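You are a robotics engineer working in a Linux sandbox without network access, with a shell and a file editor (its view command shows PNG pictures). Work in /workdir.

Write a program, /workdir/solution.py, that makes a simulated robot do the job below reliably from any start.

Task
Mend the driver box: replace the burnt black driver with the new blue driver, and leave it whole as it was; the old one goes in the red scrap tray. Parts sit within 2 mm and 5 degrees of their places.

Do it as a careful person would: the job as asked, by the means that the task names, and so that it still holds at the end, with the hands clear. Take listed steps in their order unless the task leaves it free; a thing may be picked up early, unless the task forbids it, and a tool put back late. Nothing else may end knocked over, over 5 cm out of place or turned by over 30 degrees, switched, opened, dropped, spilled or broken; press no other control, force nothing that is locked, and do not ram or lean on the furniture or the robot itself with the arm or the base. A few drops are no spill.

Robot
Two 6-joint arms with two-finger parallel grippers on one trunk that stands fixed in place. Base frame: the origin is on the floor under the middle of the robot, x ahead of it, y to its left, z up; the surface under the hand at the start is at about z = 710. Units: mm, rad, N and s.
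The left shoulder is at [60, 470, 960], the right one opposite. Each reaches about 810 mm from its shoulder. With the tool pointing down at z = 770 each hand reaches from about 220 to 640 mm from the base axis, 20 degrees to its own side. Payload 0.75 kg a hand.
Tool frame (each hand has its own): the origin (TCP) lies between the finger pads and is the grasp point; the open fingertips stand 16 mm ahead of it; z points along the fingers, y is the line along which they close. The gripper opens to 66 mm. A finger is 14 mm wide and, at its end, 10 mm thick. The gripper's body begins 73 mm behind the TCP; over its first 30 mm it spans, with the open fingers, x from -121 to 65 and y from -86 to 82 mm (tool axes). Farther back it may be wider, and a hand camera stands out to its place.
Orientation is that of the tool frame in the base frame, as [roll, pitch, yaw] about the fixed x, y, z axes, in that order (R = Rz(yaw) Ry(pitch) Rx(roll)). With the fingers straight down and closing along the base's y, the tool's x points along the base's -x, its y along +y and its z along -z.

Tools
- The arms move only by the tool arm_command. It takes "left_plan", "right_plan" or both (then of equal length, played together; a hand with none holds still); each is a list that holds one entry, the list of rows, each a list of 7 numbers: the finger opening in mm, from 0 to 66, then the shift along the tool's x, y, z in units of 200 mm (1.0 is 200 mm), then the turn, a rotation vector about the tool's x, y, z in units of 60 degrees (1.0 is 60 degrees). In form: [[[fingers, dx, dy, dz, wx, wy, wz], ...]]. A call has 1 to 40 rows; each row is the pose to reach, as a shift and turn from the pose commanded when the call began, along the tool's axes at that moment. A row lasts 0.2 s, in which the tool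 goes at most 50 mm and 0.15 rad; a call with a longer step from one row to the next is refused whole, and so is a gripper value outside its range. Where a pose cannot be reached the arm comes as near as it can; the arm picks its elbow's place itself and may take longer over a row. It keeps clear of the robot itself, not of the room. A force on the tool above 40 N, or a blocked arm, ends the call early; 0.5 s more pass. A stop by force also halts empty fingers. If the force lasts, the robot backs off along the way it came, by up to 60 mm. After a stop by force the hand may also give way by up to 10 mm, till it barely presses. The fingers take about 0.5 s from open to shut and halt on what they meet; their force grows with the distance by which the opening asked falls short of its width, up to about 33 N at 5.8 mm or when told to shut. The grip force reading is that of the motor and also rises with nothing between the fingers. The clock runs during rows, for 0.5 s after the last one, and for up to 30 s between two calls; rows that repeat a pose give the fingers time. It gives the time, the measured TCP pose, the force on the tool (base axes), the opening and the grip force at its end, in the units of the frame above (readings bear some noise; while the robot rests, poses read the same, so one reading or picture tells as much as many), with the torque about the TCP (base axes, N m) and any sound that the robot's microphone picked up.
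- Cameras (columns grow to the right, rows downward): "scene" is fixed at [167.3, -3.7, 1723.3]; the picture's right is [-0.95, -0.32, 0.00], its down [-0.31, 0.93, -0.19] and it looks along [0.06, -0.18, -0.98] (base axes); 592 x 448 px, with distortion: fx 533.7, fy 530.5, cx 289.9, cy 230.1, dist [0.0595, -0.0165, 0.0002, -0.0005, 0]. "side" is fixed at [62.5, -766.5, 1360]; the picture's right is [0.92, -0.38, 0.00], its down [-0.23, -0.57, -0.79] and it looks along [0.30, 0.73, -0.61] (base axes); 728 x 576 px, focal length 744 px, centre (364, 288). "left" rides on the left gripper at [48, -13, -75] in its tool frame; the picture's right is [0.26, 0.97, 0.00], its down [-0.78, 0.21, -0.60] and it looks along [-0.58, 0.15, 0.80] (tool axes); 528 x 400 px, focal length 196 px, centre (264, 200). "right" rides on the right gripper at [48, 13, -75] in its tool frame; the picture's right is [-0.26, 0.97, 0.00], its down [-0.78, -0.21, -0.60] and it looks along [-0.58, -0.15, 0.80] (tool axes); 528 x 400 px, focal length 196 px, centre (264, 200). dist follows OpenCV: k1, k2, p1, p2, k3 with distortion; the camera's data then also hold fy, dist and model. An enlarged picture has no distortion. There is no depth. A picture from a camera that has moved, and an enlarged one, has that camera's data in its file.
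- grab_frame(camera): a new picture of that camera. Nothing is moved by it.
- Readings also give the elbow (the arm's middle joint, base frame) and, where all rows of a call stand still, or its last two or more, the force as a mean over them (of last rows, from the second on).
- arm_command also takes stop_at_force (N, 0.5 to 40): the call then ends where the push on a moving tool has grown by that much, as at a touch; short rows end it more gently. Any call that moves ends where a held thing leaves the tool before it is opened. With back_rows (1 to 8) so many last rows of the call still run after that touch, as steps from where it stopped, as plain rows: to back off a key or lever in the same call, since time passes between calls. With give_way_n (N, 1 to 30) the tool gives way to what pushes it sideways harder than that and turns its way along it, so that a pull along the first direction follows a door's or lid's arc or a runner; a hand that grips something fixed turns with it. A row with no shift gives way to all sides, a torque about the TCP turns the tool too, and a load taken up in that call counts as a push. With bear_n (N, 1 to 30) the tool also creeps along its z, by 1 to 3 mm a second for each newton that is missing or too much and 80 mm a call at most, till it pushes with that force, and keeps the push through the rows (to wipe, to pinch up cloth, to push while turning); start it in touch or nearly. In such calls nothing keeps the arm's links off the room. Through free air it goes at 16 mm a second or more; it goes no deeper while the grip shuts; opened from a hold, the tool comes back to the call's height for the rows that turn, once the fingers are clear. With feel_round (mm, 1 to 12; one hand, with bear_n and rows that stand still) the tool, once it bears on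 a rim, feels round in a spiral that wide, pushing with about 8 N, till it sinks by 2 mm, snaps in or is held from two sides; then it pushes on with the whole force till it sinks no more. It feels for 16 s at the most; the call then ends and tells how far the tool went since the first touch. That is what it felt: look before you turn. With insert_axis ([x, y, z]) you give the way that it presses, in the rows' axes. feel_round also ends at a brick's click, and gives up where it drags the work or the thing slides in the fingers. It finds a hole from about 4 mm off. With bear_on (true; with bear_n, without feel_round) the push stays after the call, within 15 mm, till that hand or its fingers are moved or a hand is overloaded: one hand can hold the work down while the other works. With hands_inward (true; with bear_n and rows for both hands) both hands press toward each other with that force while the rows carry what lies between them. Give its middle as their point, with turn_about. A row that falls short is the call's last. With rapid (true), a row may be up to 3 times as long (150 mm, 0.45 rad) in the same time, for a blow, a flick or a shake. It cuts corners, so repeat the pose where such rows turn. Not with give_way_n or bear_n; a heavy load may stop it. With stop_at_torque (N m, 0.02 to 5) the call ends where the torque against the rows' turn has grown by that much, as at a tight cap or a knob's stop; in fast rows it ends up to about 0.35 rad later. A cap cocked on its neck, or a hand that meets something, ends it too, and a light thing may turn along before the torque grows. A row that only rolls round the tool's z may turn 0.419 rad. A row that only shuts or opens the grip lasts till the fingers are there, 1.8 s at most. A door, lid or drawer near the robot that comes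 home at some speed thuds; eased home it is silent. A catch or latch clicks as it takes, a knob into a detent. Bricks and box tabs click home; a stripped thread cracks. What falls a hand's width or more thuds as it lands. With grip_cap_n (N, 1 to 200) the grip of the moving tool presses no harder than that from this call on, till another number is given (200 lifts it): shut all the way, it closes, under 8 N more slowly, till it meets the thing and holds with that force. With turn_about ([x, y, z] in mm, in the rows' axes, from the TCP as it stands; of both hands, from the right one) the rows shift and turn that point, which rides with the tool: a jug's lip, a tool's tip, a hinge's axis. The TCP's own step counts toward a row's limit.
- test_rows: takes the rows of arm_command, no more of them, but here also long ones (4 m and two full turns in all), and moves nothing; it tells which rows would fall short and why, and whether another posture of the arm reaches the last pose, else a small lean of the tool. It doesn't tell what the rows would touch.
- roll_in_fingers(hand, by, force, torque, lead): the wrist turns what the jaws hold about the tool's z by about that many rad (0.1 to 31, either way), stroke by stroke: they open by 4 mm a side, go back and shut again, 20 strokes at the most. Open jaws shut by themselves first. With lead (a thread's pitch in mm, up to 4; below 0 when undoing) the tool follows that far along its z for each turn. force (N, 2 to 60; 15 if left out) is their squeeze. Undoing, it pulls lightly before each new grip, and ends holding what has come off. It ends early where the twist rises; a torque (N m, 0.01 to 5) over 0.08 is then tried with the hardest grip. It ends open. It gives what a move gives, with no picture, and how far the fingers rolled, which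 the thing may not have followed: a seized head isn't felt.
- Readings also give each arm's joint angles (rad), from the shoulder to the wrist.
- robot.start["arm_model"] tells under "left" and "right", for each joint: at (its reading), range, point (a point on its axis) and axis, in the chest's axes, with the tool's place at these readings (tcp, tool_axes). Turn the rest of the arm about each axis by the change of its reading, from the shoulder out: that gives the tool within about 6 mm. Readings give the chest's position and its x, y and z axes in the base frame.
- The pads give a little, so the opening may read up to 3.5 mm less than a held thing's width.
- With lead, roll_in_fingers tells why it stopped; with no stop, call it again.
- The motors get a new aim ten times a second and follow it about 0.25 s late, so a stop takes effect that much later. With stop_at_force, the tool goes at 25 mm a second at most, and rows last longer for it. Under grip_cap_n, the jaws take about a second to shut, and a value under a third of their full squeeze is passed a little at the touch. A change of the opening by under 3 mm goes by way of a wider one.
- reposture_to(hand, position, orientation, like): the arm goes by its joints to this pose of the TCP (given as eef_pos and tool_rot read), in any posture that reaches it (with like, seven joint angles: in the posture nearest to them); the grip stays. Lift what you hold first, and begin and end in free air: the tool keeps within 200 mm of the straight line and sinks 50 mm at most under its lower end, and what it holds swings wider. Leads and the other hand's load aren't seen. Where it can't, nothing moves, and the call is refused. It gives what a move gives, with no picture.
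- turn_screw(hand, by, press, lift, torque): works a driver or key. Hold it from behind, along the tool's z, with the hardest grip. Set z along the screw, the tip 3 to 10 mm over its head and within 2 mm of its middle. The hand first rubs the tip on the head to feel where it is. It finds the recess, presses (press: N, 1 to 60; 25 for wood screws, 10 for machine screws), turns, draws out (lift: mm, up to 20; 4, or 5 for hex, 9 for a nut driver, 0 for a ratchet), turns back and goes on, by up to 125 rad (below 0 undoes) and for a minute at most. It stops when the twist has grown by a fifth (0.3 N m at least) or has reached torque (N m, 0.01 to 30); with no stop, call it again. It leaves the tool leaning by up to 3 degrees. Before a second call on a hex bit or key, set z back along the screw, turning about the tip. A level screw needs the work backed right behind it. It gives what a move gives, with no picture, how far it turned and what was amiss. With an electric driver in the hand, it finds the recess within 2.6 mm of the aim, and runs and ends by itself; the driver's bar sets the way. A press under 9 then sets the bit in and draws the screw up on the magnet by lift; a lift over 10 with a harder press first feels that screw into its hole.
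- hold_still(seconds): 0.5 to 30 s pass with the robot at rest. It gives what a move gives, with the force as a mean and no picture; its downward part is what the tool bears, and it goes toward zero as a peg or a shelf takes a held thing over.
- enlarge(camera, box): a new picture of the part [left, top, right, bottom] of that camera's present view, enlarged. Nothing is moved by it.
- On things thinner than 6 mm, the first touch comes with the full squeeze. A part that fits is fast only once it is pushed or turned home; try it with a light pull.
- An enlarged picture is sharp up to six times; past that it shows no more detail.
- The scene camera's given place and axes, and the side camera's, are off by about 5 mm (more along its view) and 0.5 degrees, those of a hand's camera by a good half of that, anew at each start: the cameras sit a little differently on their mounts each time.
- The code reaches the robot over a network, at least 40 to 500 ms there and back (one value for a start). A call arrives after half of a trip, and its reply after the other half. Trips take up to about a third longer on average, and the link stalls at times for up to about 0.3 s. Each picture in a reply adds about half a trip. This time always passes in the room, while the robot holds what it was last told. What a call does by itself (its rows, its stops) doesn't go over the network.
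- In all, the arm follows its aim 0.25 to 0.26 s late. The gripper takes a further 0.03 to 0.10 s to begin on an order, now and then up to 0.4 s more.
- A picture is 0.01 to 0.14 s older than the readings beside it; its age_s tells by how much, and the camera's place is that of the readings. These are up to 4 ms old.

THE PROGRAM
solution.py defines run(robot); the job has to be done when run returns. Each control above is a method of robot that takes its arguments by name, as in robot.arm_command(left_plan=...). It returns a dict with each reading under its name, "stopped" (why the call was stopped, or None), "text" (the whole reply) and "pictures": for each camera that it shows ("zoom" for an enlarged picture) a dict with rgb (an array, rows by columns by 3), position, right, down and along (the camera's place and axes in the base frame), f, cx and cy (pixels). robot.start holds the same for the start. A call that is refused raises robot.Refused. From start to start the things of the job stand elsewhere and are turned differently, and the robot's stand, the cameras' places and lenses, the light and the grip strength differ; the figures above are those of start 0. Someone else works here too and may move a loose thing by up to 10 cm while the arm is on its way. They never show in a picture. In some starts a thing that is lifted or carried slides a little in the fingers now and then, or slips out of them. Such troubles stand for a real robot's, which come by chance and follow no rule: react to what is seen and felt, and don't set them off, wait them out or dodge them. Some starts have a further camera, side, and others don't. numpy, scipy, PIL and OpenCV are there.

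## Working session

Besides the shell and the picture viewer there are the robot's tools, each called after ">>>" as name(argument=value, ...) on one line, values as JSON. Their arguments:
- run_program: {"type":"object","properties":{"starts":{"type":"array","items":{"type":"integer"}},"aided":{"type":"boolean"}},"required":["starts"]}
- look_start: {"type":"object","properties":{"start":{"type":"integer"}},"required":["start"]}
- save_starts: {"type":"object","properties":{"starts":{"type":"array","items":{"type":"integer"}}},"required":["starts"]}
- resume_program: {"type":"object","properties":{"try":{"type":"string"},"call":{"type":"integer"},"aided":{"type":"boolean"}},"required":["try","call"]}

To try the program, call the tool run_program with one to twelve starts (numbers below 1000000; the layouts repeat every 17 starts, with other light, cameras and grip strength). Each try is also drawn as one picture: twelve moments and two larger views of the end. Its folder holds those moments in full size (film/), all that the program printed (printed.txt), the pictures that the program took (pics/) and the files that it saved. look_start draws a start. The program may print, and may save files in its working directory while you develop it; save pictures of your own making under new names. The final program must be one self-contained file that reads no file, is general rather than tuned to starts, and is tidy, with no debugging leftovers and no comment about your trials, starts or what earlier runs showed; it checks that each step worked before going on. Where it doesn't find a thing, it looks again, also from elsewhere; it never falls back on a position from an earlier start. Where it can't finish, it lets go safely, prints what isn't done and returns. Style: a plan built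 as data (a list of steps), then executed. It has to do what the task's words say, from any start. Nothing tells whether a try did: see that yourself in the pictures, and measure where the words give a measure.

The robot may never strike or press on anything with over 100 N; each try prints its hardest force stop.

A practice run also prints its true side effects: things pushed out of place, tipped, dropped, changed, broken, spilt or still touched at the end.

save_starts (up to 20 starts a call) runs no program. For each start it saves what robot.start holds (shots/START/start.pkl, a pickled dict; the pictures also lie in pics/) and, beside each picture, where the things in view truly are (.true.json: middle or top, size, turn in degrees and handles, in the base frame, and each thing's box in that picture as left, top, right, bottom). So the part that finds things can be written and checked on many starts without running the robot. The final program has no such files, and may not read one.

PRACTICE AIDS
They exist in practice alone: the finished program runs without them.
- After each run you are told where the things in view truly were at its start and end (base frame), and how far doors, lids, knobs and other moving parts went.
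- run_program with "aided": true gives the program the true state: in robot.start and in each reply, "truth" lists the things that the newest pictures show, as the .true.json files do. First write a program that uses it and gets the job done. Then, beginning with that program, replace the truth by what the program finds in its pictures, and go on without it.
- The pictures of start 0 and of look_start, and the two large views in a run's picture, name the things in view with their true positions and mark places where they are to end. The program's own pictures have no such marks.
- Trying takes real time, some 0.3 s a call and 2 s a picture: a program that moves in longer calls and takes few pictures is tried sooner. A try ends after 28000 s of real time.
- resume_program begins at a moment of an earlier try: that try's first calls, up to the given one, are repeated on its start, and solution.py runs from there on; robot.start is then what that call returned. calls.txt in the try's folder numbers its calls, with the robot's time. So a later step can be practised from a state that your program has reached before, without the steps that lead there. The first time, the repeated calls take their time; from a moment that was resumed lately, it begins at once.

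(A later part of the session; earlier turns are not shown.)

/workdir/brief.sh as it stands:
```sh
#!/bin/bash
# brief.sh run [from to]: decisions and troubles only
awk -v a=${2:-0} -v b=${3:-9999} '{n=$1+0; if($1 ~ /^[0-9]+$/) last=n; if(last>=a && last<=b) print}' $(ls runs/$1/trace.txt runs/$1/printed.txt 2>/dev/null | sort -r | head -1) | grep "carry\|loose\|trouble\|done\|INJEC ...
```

>>> run_program(starts=[102,106,109,110,111,115,116,117], aided=true)

```text
start 102: the program ran to its end; ended at 390 s after 121 calls; force stops 0; side effects: none; picture: runs/044_start102/film.png
truly, at the start (base frame, mm): blue driver middle [305.0, -3.0, 768.0], turned -90.0 degrees; blue driver middle [305.0, -41.0, 768.0], turned -90.0 degrees; blue driver middle [299.0, 138.0, 726.0], turned -18.0 degrees; blue driver middle [305.0, -117.0, 768.0], turned -90.0 degrees; white slotted hood middle [305.0, -60.0, 770.0], turned -90.0 degrees; burnt black driver middle [305.0, -79.0, 768.0], turned -90.0 degrees; red scrap tray top [255.0, -260.0, 714.0], turned -90.0 degrees; stepper driver box middle [305.0, -60.0, 736.0], turned -90.0 degrees; green spares tray middle [267.0, 122.0, 714.0], turned -114.0 degrees; leaflet middle [590.0, -185.0, 843.0], turned -75.0 degrees; red scrap tray middle [255.0, -260.0, 722.0], turned -90.0 degrees
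truly, at the end (base frame, mm): blue driver middle [305.0, -3.0, 768.0], turned -90.0 degrees; blue driver middle [305.0, -41.0, 768.0], turned -90.0 degrees; blue driver middle [299.0, 138.0, 726.0], turned -18.0 degrees; blue driver middle [305.0, -117.0, 768.0], turned -90.0 degrees; white slotted hood middle [305.0, -60.0, 770.0], turned -90.0 degrees; burnt black driver middle [305.0, -79.0, 768.0], turned -90.0 degrees; red scrap tray top [255.0, -260.0, 714.0], turned -90.0 degrees; red scrap tray middle [255.0, -260.0, 722.0], turned -90.0 degrees; green spares tray middle [267.0, 122.0, 714.0], turned -114.0 degrees; leaflet middle [590.0, -185.0, 843.0], turned -75.0 degrees; stepper driver box middle [305.0, -60.0, 736.0], turned -90.0 degrees
trouble: the hood slipped out of the fingers
calls 121 pics 45 robot time 389.7 real 768 cpu 154

start 106: the program ran to its end; ended at 833 s after 158 calls; force stops 0; side effects: none; picture: runs/044_start106/film.png
truly, at the start (base frame, mm): blue driver middle [305.0, 47.0, 768.0], turned -90.0 degrees; blue driver middle [305.0, 9.0, 768.0], turned -90.0 degrees; blue driver middle [348.0, 173.0, 726.0], turned -99.0 degrees; blue driver middle [305.0, -67.0, 768.0], turned -90.0 degrees; white slotted hood middle [305.0, -10.0, 770.0], turned -90.0 degrees; burnt black driver middle [305.0, -29.0, 768.0], turned -90.0 degrees; red scrap tray top [255.0, -210.0, 714.0], turned -90.0 degrees; green spares tray middle [348.0, 173.0, 714.0], turned -99.0 degrees; stepper driver box middle [305.0, -10.0, 736.0], turned -90.0 degrees; red scrap tray middle [255.0, -210.0, 722.0], turned -90.0 degrees; leaflet middle [631.0, -90.0, 843.0], turned -108.0 degrees
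truly, at the end (base frame, mm): blue driver middle [305.0, 47.0, 768.0], turned -90.0 degrees; blue driver middle [305.0, 9.0, 768.0], turned -90.0 degrees; blue driver middle [348.0, 173.0, 726.0], turned -99.0 degrees; blue driver middle [305.0, -67.0, 768.0], turned -90.0 degrees; white slotted hood middle [161.0, 63.0, 727.0], turned -86.0 degrees; burnt black driver middle [305.0, -29.0, 768.0], turned -90.0 degrees; red scrap tray top [255.0, -210.0, 714.0], turned -90.0 degrees; red scrap tray middle [255.0, -210.0, 722.0], turned -90.0 degrees; green spares tray middle [348.0, 173.0, 714.0], turned -99.0 degrees; stepper driver box middle [305.0, -10.0, 736.0], turned -90.0 degrees
trouble: the hood slipped out of the fingers
trouble: the hood is not where it was
trouble: the left arm stopped: cannot reach that far
trouble: the hood is not where it was
trouble: the hood is not where it was
trouble: no hand can carry the hood from where it is
trouble: no hand can carry the hood from where it is
not done: take the hood off and set it down; find the burnt driver; put the hood back; move the hands clear
calls 158 pics 97 robot time 832.5 real 1503 cpu 514

start 109: the program ran to its end; ended at 639 s after 211 calls; force stops 0; side effects: none; picture: runs/044_start109/film.png
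truly, at the start (base frame, mm): blue driver middle [405.0, -3.0, 768.0], turned -90.0 degrees; blue driver middle [405.0, -41.0, 768.0], turned -90.0 degrees; blue driver middle [491.0, -83.0, 722.0], turned 146.0 degrees; blue driver middle [405.0, -117.0, 768.0], turned -90.0 degrees; white slotted hood middle [405.0, -60.0, 770.0], turned -90.0 degrees; burnt black driver middle [405.0, -79.0, 768.0], turned -90.0 degrees; red scrap tray top [355.0, -260.0, 714.0], turned -90.0 degrees; green spares tray middle [355.0, 130.0, 714.0], turned -90.0 degrees; red scrap tray middle [355.0, -260.0, 722.0], turned -90.0 degrees; stepper driver box middle [405.0, -60.0, 736.0], turned -90.0 degrees; leaflet middle [631.0, -68.0, 843.0], turned -89.0 degrees
truly, at the end (base frame, mm): blue driver middle [406.0, -2.0, 768.0], turned -90.0 degrees; blue driver middle [406.0, -40.0, 768.0], turned -90.0 degrees; blue driver middle [475.0, -156.0, 721.0], turned 131.0 degrees; blue driver middle [406.0, -116.0, 768.0], turned -90.0 degrees; white slotted hood middle [406.0, -59.0, 770.0], turned -90.0 degrees; burnt black driver middle [406.0, -78.0, 768.0], turned -90.0 degrees; red scrap tray top [355.0, -260.0, 714.0], turned -90.0 degrees; red scrap tray middle [355.0, -260.0, 722.0], turned -90.0 degrees; green spares tray middle [355.0, 130.0, 714.0], turned -90.0 degrees; stepper driver box middle [406.0, -59.0, 736.0], turned -90.0 degrees
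trouble: the hood slipped out of the fingers
trouble: the left arm stopped: stopped in row 7 (left hand): the held thing left the tool; the commanded pose is now the measured one
trouble: the hood slipped out of the fingers
trouble: the left arm stopped: stopped in row 7 (left hand): the held thing left the tool; the commanded pose is now the measured one
trouble: the hood slipped out of the fingers
trouble: the left arm stopped: stopped in row 6 (left hand): the held thing left the tool; the commanded pose is now the measured one
trouble: the hood slipped out of the fingers
calls 211 pics 88 robot time 638.6 real 1077 cpu 230

start 110: the program ran to its end; ended at 641 s after 154 calls; force stops 0; side effects: none; picture: runs/044_start110/film.png
truly, at the start (base frame, mm): blue driver middle [455.0, -3.0, 768.0], turned -90.0 degrees; blue driver middle [455.0, -41.0, 768.0], turned -90.0 degrees; blue driver middle [563.0, -55.0, 722.0], turned -75.0 degrees; blue driver middle [455.0, -117.0, 768.0], turned -90.0 degrees; white slotted hood middle [455.0, -60.0, 770.0], turned -90.0 degrees; burnt black driver middle [455.0, -79.0, 768.0], turned -90.0 degrees; red scrap tray top [405.0, -260.0, 714.0], turned -90.0 degrees; red scrap tray middle [405.0, -260.0, 722.0], turned -90.0 degrees; green spares tray middle [405.0, 130.0, 714.0], turned -90.0 degrees; stepper driver box middle [455.0, -60.0, 736.0], turned -90.0 degrees; leaflet middle [767.0, -89.0, 843.0], turned -94.0 degrees
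truly, at the end (base frame, mm): blue driver middle [455.0, -3.0, 768.0], turned -90.0 degrees; blue driver middle [455.0, -41.0, 768.0], turned -90.0 degrees; blue driver middle [621.0, -90.0, 718.0], turned 2.0 degrees; blue driver middle [455.0, -117.0, 768.0], turned -90.0 degrees; white slotted hood middle [455.0, -60.0, 770.0], turned -90.0 degrees; burnt black driver middle [455.0, -79.0, 768.0], turned -90.0 degrees; red scrap tray top [405.0, -260.0, 714.0], turned -90.0 degrees; red scrap tray middle [405.0, -260.0, 722.0], turned -90.0 degrees; green spares tray middle [405.0, 130.0, 714.0], turned -90.0 degrees; stepper driver box middle [455.0, -60.0, 736.0], turned -90.0 degrees
trouble: the hood slipped out of the fingers
trouble: no hand can carry the hood from where it is
trouble: the hood is not where it was
calls 154 pics 81 robot time 640.4 real 1269 cpu 374

start 111: the program ran to its end; ended at 606 s after 182 calls; force stops 0; side effects: none; picture: runs/044_start111/film.png
truly, at the start (base frame, mm): blue driver middle [455.0, -3.0, 768.0], turned -90.0 degrees; blue driver middle [455.0, -41.0, 768.0], turned -90.0 degrees; blue driver middle [496.0, 109.0, 726.0], turned -106.0 degrees; blue driver middle [455.0, -117.0, 768.0], turned -90.0 degrees; white slotted hood middle [455.0, -60.0, 770.0], turned -90.0 degrees; burnt black driver middle [455.0, -79.0, 768.0], turned -90.0 degrees; red scrap tray top [405.0, -260.0, 714.0], turned -90.0 degrees; red scrap tray middle [405.0, -260.0, 722.0], turned -90.0 degrees; stepper driver box middle [455.0, -60.0, 736.0], turned -90.0 degrees; green spares tray middle [477.0, 137.0, 714.0], turned -84.0 degrees
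truly, at the end (base frame, mm): blue driver middle [455.0, -3.0, 768.0], turned -90.0 degrees; blue driver middle [455.0, -41.0, 768.0], turned -90.0 degrees; blue driver middle [496.0, 109.0, 726.0], turned -106.0 degrees; blue driver middle [455.0, -117.0, 768.0], turned -90.0 degrees; white slotted hood middle [455.0, -60.0, 770.0], turned -90.0 degrees; burnt black driver middle [455.0, -79.0, 768.0], turned -90.0 degrees; red scrap tray top [405.0, -260.0, 714.0], turned -90.0 degrees; red scrap tray middle [405.0, -260.0, 722.0], turned -90.0 degrees; green spares tray middle [477.0, 137.0, 714.0], turned -84.0 degrees; stepper driver box middle [455.0, -60.0, 736.0], turned -90.0 degrees
trouble: the hood slipped out of the fingers
trouble: the hood is not where it was
trouble: the right fingers meet something on their way down
trouble: the right fingers meet something on their way down
trouble: the right arm stopped: cannot reach that far
trouble: the right arm stopped: cannot reach that far
trouble: the right arm stopped: cannot reach that far
trouble: the right arm stopped: cannot reach that far
calls 182 pics 73 robot time 606.0 real 1073 cpu 232

start 115: the program ran to its end; ended at 303 s after 116 calls; force stops 0; side effects: none; picture: runs/044_start115/film.png
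truly, at the start (base frame, mm): blue driver middle [455.0, -53.0, 768.0], turned -90.0 degrees; blue driver middle [455.0, -91.0, 768.0], turned -90.0 degrees; blue driver middle [555.0, 23.0, 722.0], turned 77.0 degrees; blue driver middle [455.0, -167.0, 768.0], turned -90.0 degrees; white slotted hood middle [455.0, -110.0, 770.0], turned -90.0 degrees; burnt black driver middle [455.0, -129.0, 768.0], turned -90.0 degrees; red scrap tray top [405.0, -310.0, 714.0], turned -90.0 degrees; green spares tray middle [405.0, 80.0, 714.0], turned -90.0 degrees; red scrap tray middle [405.0, -310.0, 722.0], turned -90.0 degrees; stepper driver box middle [455.0, -110.0, 736.0], turned -90.0 degrees; leaflet middle [774.0, -189.0, 843.0], turned -87.0 degrees
truly, at the end (base frame, mm): blue driver middle [455.0, -53.0, 768.0], turned -90.0 degrees; blue driver middle [455.0, -91.0, 768.0], turned -90.0 degrees; blue driver middle [555.0, 23.0, 722.0], turned 77.0 degrees; blue driver middle [455.0, -167.0, 768.0], turned -90.0 degrees; white slotted hood middle [455.0, -110.0, 770.0], turned -90.0 degrees; burnt black driver middle [455.0, -129.0, 768.0], turned -90.0 degrees; red scrap tray top [405.0, -310.0, 714.0], turned -90.0 degrees; red scrap tray middle [405.0, -310.0, 722.0], turned -90.0 degrees; stepper driver box middle [455.0, -110.0, 736.0], turned -90.0 degrees; green spares tray middle [405.0, 80.0, 714.0], turned -90.0 degrees
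trouble: the hood slipped out of the fingers
calls 116 pics 45 robot time 302.6 real 570 cpu 79

start 116: the program ran to its end; ended at 406 s after 147 calls; force stops 0; side effects: none; picture: runs/044_start116/film.png
truly, at the start (base frame, mm): blue driver middle [405.0, -3.0, 768.0], turned -90.0 degrees; blue driver middle [405.0, -41.0, 768.0], turned -90.0 degrees; blue driver middle [463.0, 144.0, 722.0], turned -170.0 degrees; blue driver middle [405.0, -117.0, 768.0], turned -90.0 degrees; white slotted hood middle [405.0, -60.0, 770.0], turned -90.0 degrees; burnt black driver middle [405.0, -79.0, 768.0], turned -90.0 degrees; red scrap tray top [355.0, -260.0, 714.0], turned -90.0 degrees; green spares tray middle [355.0, 130.0, 714.0], turned -90.0 degrees; stepper driver box middle [405.0, -60.0, 736.0], turned -90.0 degrees; red scrap tray middle [355.0, -260.0, 722.0], turned -90.0 degrees; leaflet middle [658.0, -169.0, 843.0], turned -91.0 degrees
truly, at the end (base frame, mm): blue driver middle [405.0, -3.0, 768.0], turned -90.0 degrees; blue driver middle [405.0, -41.0, 768.0], turned -90.0 degrees; blue driver middle [463.0, 144.0, 722.0], turned -170.0 degrees; blue driver middle [405.0, -117.0, 768.0], turned -90.0 degrees; white slotted hood middle [405.0, -60.0, 770.0], turned -90.0 degrees; burnt black driver middle [405.0, -79.0, 768.0], turned -90.0 degrees; red scrap tray top [355.0, -260.0, 714.0], turned -90.0 degrees; red scrap tray middle [355.0, -260.0, 722.0], turned -90.0 degrees; green spares tray middle [355.0, 130.0, 714.0], turned -90.0 degrees; stepper driver box middle [405.0, -60.0, 736.0], turned -90.0 degrees
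trouble: the hood slipped out of the fingers
trouble: the hood is not where it was
calls 147 pics 58 robot time 405.8 real 762 cpu 138

start 117: the program ran to its end; ended at 580 s after 165 calls; force stops 0; side effects: none; picture: runs/044_start117/film.png
truly, at the start (base frame, mm): blue driver middle [355.0, -3.0, 768.0], turned -90.0 degrees; blue driver middle [355.0, -41.0, 768.0], turned -90.0 degrees; blue driver middle [460.0, 126.0, 722.0], turned -84.0 degrees; blue driver middle [355.0, -117.0, 768.0], turned -90.0 degrees; white slotted hood middle [355.0, -60.0, 770.0], turned -90.0 degrees; burnt black driver middle [355.0, -79.0, 768.0], turned -90.0 degrees; red scrap tray top [305.0, -260.0, 714.0], turned -90.0 degrees; green spares tray middle [305.0, 130.0, 714.0], turned -90.0 degrees; red scrap tray middle [305.0, -260.0, 722.0], turned -90.0 degrees; stepper driver box middle [355.0, -60.0, 736.0], turned -90.0 degrees; leaflet middle [607.0, 49.0, 843.0], turned -93.0 degrees
truly, at the end (base frame, mm): blue driver middle [355.0, -3.0, 768.0], turned -90.0 degrees; blue driver middle [355.0, -41.0, 768.0], turned -90.0 degrees; blue driver middle [460.0, 126.0, 722.0], turned -84.0 degrees; blue driver middle [355.0, -117.0, 768.0], turned -90.0 degrees; white slotted hood middle [355.0, -60.0, 770.0], turned -90.0 degrees; burnt black driver middle [355.0, -79.0, 768.0], turned -90.0 degrees; red scrap tray top [305.0, -260.0, 714.0], turned -90.0 degrees; red scrap tray middle [305.0, -260.0, 722.0], turned -90.0 degrees; green spares tray middle [305.0, 130.0, 714.0], turned -90.0 degrees; stepper driver box middle [355.0, -60.0, 736.0], turned -90.0 degrees
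trouble: the hood slipped out of the fingers
trouble: the right arm stopped: stopped in row 9 (right hand): the held thing left the tool; the commanded pose is now the measured one
trouble: the hood is not where it was
calls 165 pics 74 robot time 580.2 real 1094 cpu 287
```

```bash
cd /workdir; for s in 106 111; do echo "== $s"; ./brief.sh 044_start$s 19 | grep -v "done\|heard\|calls"; done
```

```text
== 106
19  47.5 loose new driver scene True (349 163 714 y-9 t0) [([348.0, 173.0, 726.0], -9.0, 0)]
19  47.5 carry hood right grasp (0 0 34 y90 t180) firm True to (411 -160 710 y180 t0) True
INJECT C release at (240 49 785 y175 t3)
trouble: the hood slipped out of the fingers
46  90.3 loose hood scene True (383 5 761 y18 t92) [([161.0, 63.0, 727.0], 4.0, 180)]
52 166.7 carry hood right grasp (-27 5 18 y-120 t90) firm False to (479 67 795 y0 t90) False
54 178.2 loose hood right False (383 5 761 y18 t92) [([161.0, 63.0, 727.0], 4.0, 180)]
trouble: the hood is not where it was
65 214.7 loose hood scene True (324 -7 779 y-1 t150) [([161.0, 63.0, 727.0], 4.0, 180)]
71 287.3 carry hood left grasp (27 -66 18 y-120 t90) firm False to (444 -73 795 y180 t90) False
trouble: the left arm stopped: cannot reach that far
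78 315.5 loose hood scene True (319 -36 798 y-3 t148) [([161.0, 63.0, 727.0], 4.0, 180)]
84 337.4 carry hood left grasp (25 -8 18 y-135 t90) firm False to (260 210 795 y-30 t90) False
87 356.6 loose hood left False (319 -36 798 y-3 t148) [([161.0, 63.0, 727.0], 4.0, 180)]
trouble: the hood is not where it was
98 387.3 loose hood scene False (319 -36 798 y-3 t148) [([161.0, 63.0, 727.0], 4.0, 180)]
108 387.3 loose hood side False (319 -36 798 y-3 t148) [([161.0, 63.0, 727.0], 4.0, 180)]
110 523.9 loose hood right False (319 -36 798 y-3 t148) [([161.0, 63.0, 727.0], 4.0, 180)]
112 556.9 loose hood right False (319 -36 798 y-3 t148) [([161.0, 63.0, 727.0], 4.0, 180)]
115 596.5 loose hood left False (319 -36 798 y-3 t148) [([161.0, 63.0, 727.0], 4.0, 180)]
117 623.6 loose hood left True (558 49 752 y-18 t140) [([161.0, 63.0, 727.0], 4.0, 180)]
124 670.7 carry hood left grasp (-0 -5 -2 y-90 t30) firm False to (481 67 795 y180 t90) False
127 688.7 loose hood left False (558 49 752 y-18 t140) [([161.0, 63.0, 727.0], 4.0, 180)]
trouble: the hood is not where it was
141 711.2 loose hood scene True (581 44 753 y-18 t132) [([161.0, 63.0, 727.0], 4.0, 180)]
trouble: no hand can carry the hood from where it is
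151 800.2 loose hood scene True (582 47 754 y-18 t132) [([161.0, 63.0, 727.0], 4.0, 180)]
trouble: no hand can carry the hood from where it is
== 111
19  49.5 loose new driver scene True (504 95 714 y-17 t0) [([496.0, 109.0, 726.0], -16.0, 0)]
19  49.5 carry hood right grasp (0 -2 34 y90 t170) firm True to (566 -249 710 y0 t0) True
INJECT C release at (527 -96 799 y-2 t17)
trouble: the hood slipped out of the fingers
44  88.5 loose hood scene True (610 -108 745 y-165 t180) [([604.0, -93.0, 727.0], 15.0, 180)]
50 182.0 drag right (615 -113 729 y-120 t150) [-35.   -60.62   0.  ]
52 188.8 loose hood right True (609 -108 745 y-165 t180) [([604.0, -93.0, 727.0], 15.0, 180)]
57 200.6 loose hood right True (584 -162 745 y-162 t180) []
57 200.6 carry hood right grasp (-0 -66 -2 y-90 t30) firm False to (557 -269 795 y-150 t90) False
59 232.2 loose hood right True (586 -162 745 y-164 t180) []
61 234.7 loose hood right True (586 -162 745 y-164 t180) []
66 242.3 carry hood right grasp (0 -67 -4 y-90 t30) firm False to (557 -269 795 y-150 t90) False
74 261.5 loose hood right True (558 -280 795 y-156 t90) [([554.0, -286.0, 795.0], 200.0, 90)]
74 261.5 carry hood right grasp (0 -5 33 y90 t150) firm False to (565 -214 710 y0 t0) True
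77 277.9 loose hood right False (558 -280 795 y-156 t90) [([554.0, -286.0, 795.0], 200.0, 90)]
trouble: the hood is not where it was
81 292.5 loose hood scene True (552 -284 795 y-160 t90) [([554.0, -286.0, 795.0], 200.0, 90)]
87 314.9 carry hood right grasp (-0 -5 33 y-90 t150) firm False to (565 -214 710 y0 t0) True
89 323.7 loose hood right False (552 -284 795 y-160 t90) [([554.0, -286.0, 795.0], 200.0, 90)]
91 349.0 loose hood right False (552 -284 795 y-160 t90) [([554.0, -286.0, 795.0], 178.0, 90)]
trouble: the right fingers meet something on their way down
97 391.4 loose hood scene True (553 -284 795 y-160 t90) [([554.0, -285.0, 795.0], 200.0, 90)]
105 419.1 carry hood right grasp (0 -8 31 y90 t135) firm False to (565 -179 710 y0 t0) True
107 428.9 loose hood right True (549 -285 795 y-161 t90) [([554.0, -285.0, 795.0], 200.0, 90)]
109 432.7 loose hood right True (548 -289 795 y-160 t90) [([554.0, -285.0, 795.0], 200.0, 90)]
120 449.5 carry hood right grasp (0 -12 34 y90 t135) firm False to (565 -179 710 y0 t0) True
128 478.5 loose hood right True (573 -177 710 y-1 t0) [([573.0, -159.0, 727.0], -2.0, 0)]
130 486.4 carry hood right grasp (0 -2 34 y90 t170) firm True to (460 -74 752 y-0 t0) True
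132 495.2 loose hood right True (580 -179 710 y-2 t0) [([573.0, -159.0, 727.0], -2.0, 0)]
134 497.8 loose hood right True (581 -179 710 y-2 t0) [([573.0, -159.0, 727.0], -2.0, 0)]
trouble: the right fingers meet something on their way down
trouble: the right arm stopped: cannot reach that far
trouble: the right arm stopped: cannot reach that far
trouble: the right arm stopped: cannot reach that far
trouble: the right arm stopped: cannot reach that far
153 526.6 loose hood scene True (575 -177 710 y-0 t0) [([570.0, -162.0, 727.0], 1.0, 0)]
159 548.6 carry hood right grasp (-0 -3 34 y-90 t165) firm True to (460 -74 752 y-0 t0) True
161 562.3 loose hood right True (575 -184 710 y-1 t0) [([570.0, -162.0, 727.0], 1.0, 0)]
163 565.2 loose hood right True (575 -185 710 y-0 t0) [([570.0, -162.0, 727.0], 1.0, 0)]
168 572.9 carry hood right grasp (-0 -3 35 y-90 t165) firm True to (460 -74 752 y-0 t0) True
```

View /workdir/runs/044_start106/film.png

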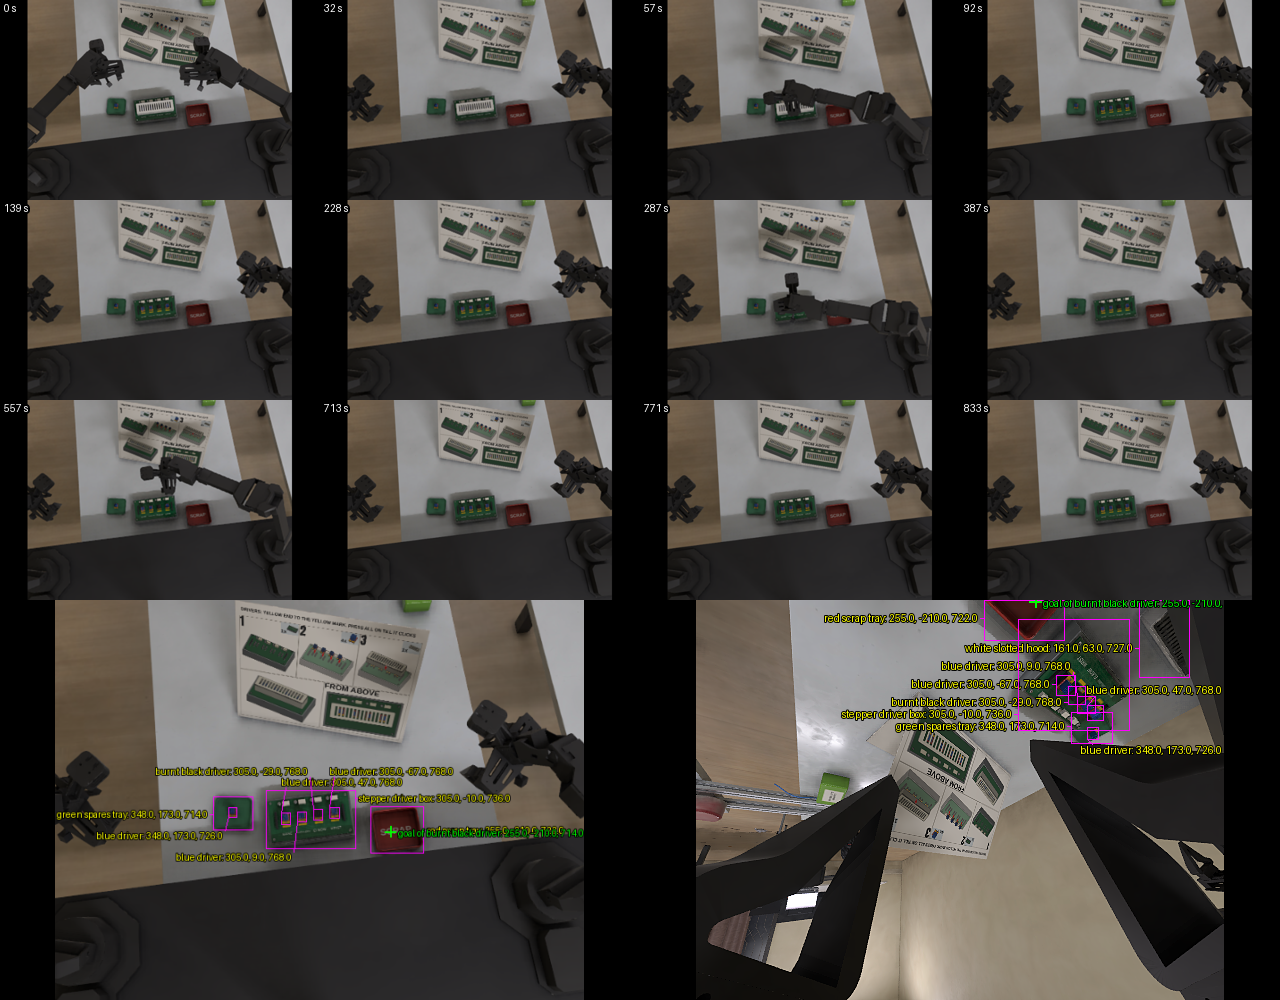

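```bash
cd /workdir && ls && cat mk.sh && wc -l src/*
```

```text
__pycache__
brief.sh
exp
heard.sh
mk.sh
mkres.sh
mont.py
pics
runs
shots
show.sh
solution.py
src
start0
#!/bin/bash
# usage: mk.sh ['dev settings']  -> dev build (Spy + prints);  mk.sh clean -> final build
cd /workdir
if [ "$1" = clean ]; then cat src/[a-z]_*.py > solution.py; else cat src/[a-z]_*.py exp/spy.py > solution.py; echo "$1" >> solution.py; fi
python -m py_compile solution.py && (python -m pyflakes solution.py 2>/dev/null | head); wc -l solution.py
    92 src/a_geometry.py
   428 src/b_vision.py
   150 src/c_models.py
    61 src/d_kinematics.py
   215 src/e_hand.py
   148 src/f_bench.py
   268 src/g_planner.py
   311 src/h_looking.py
   452 src/i_job.py
  2125 total
```

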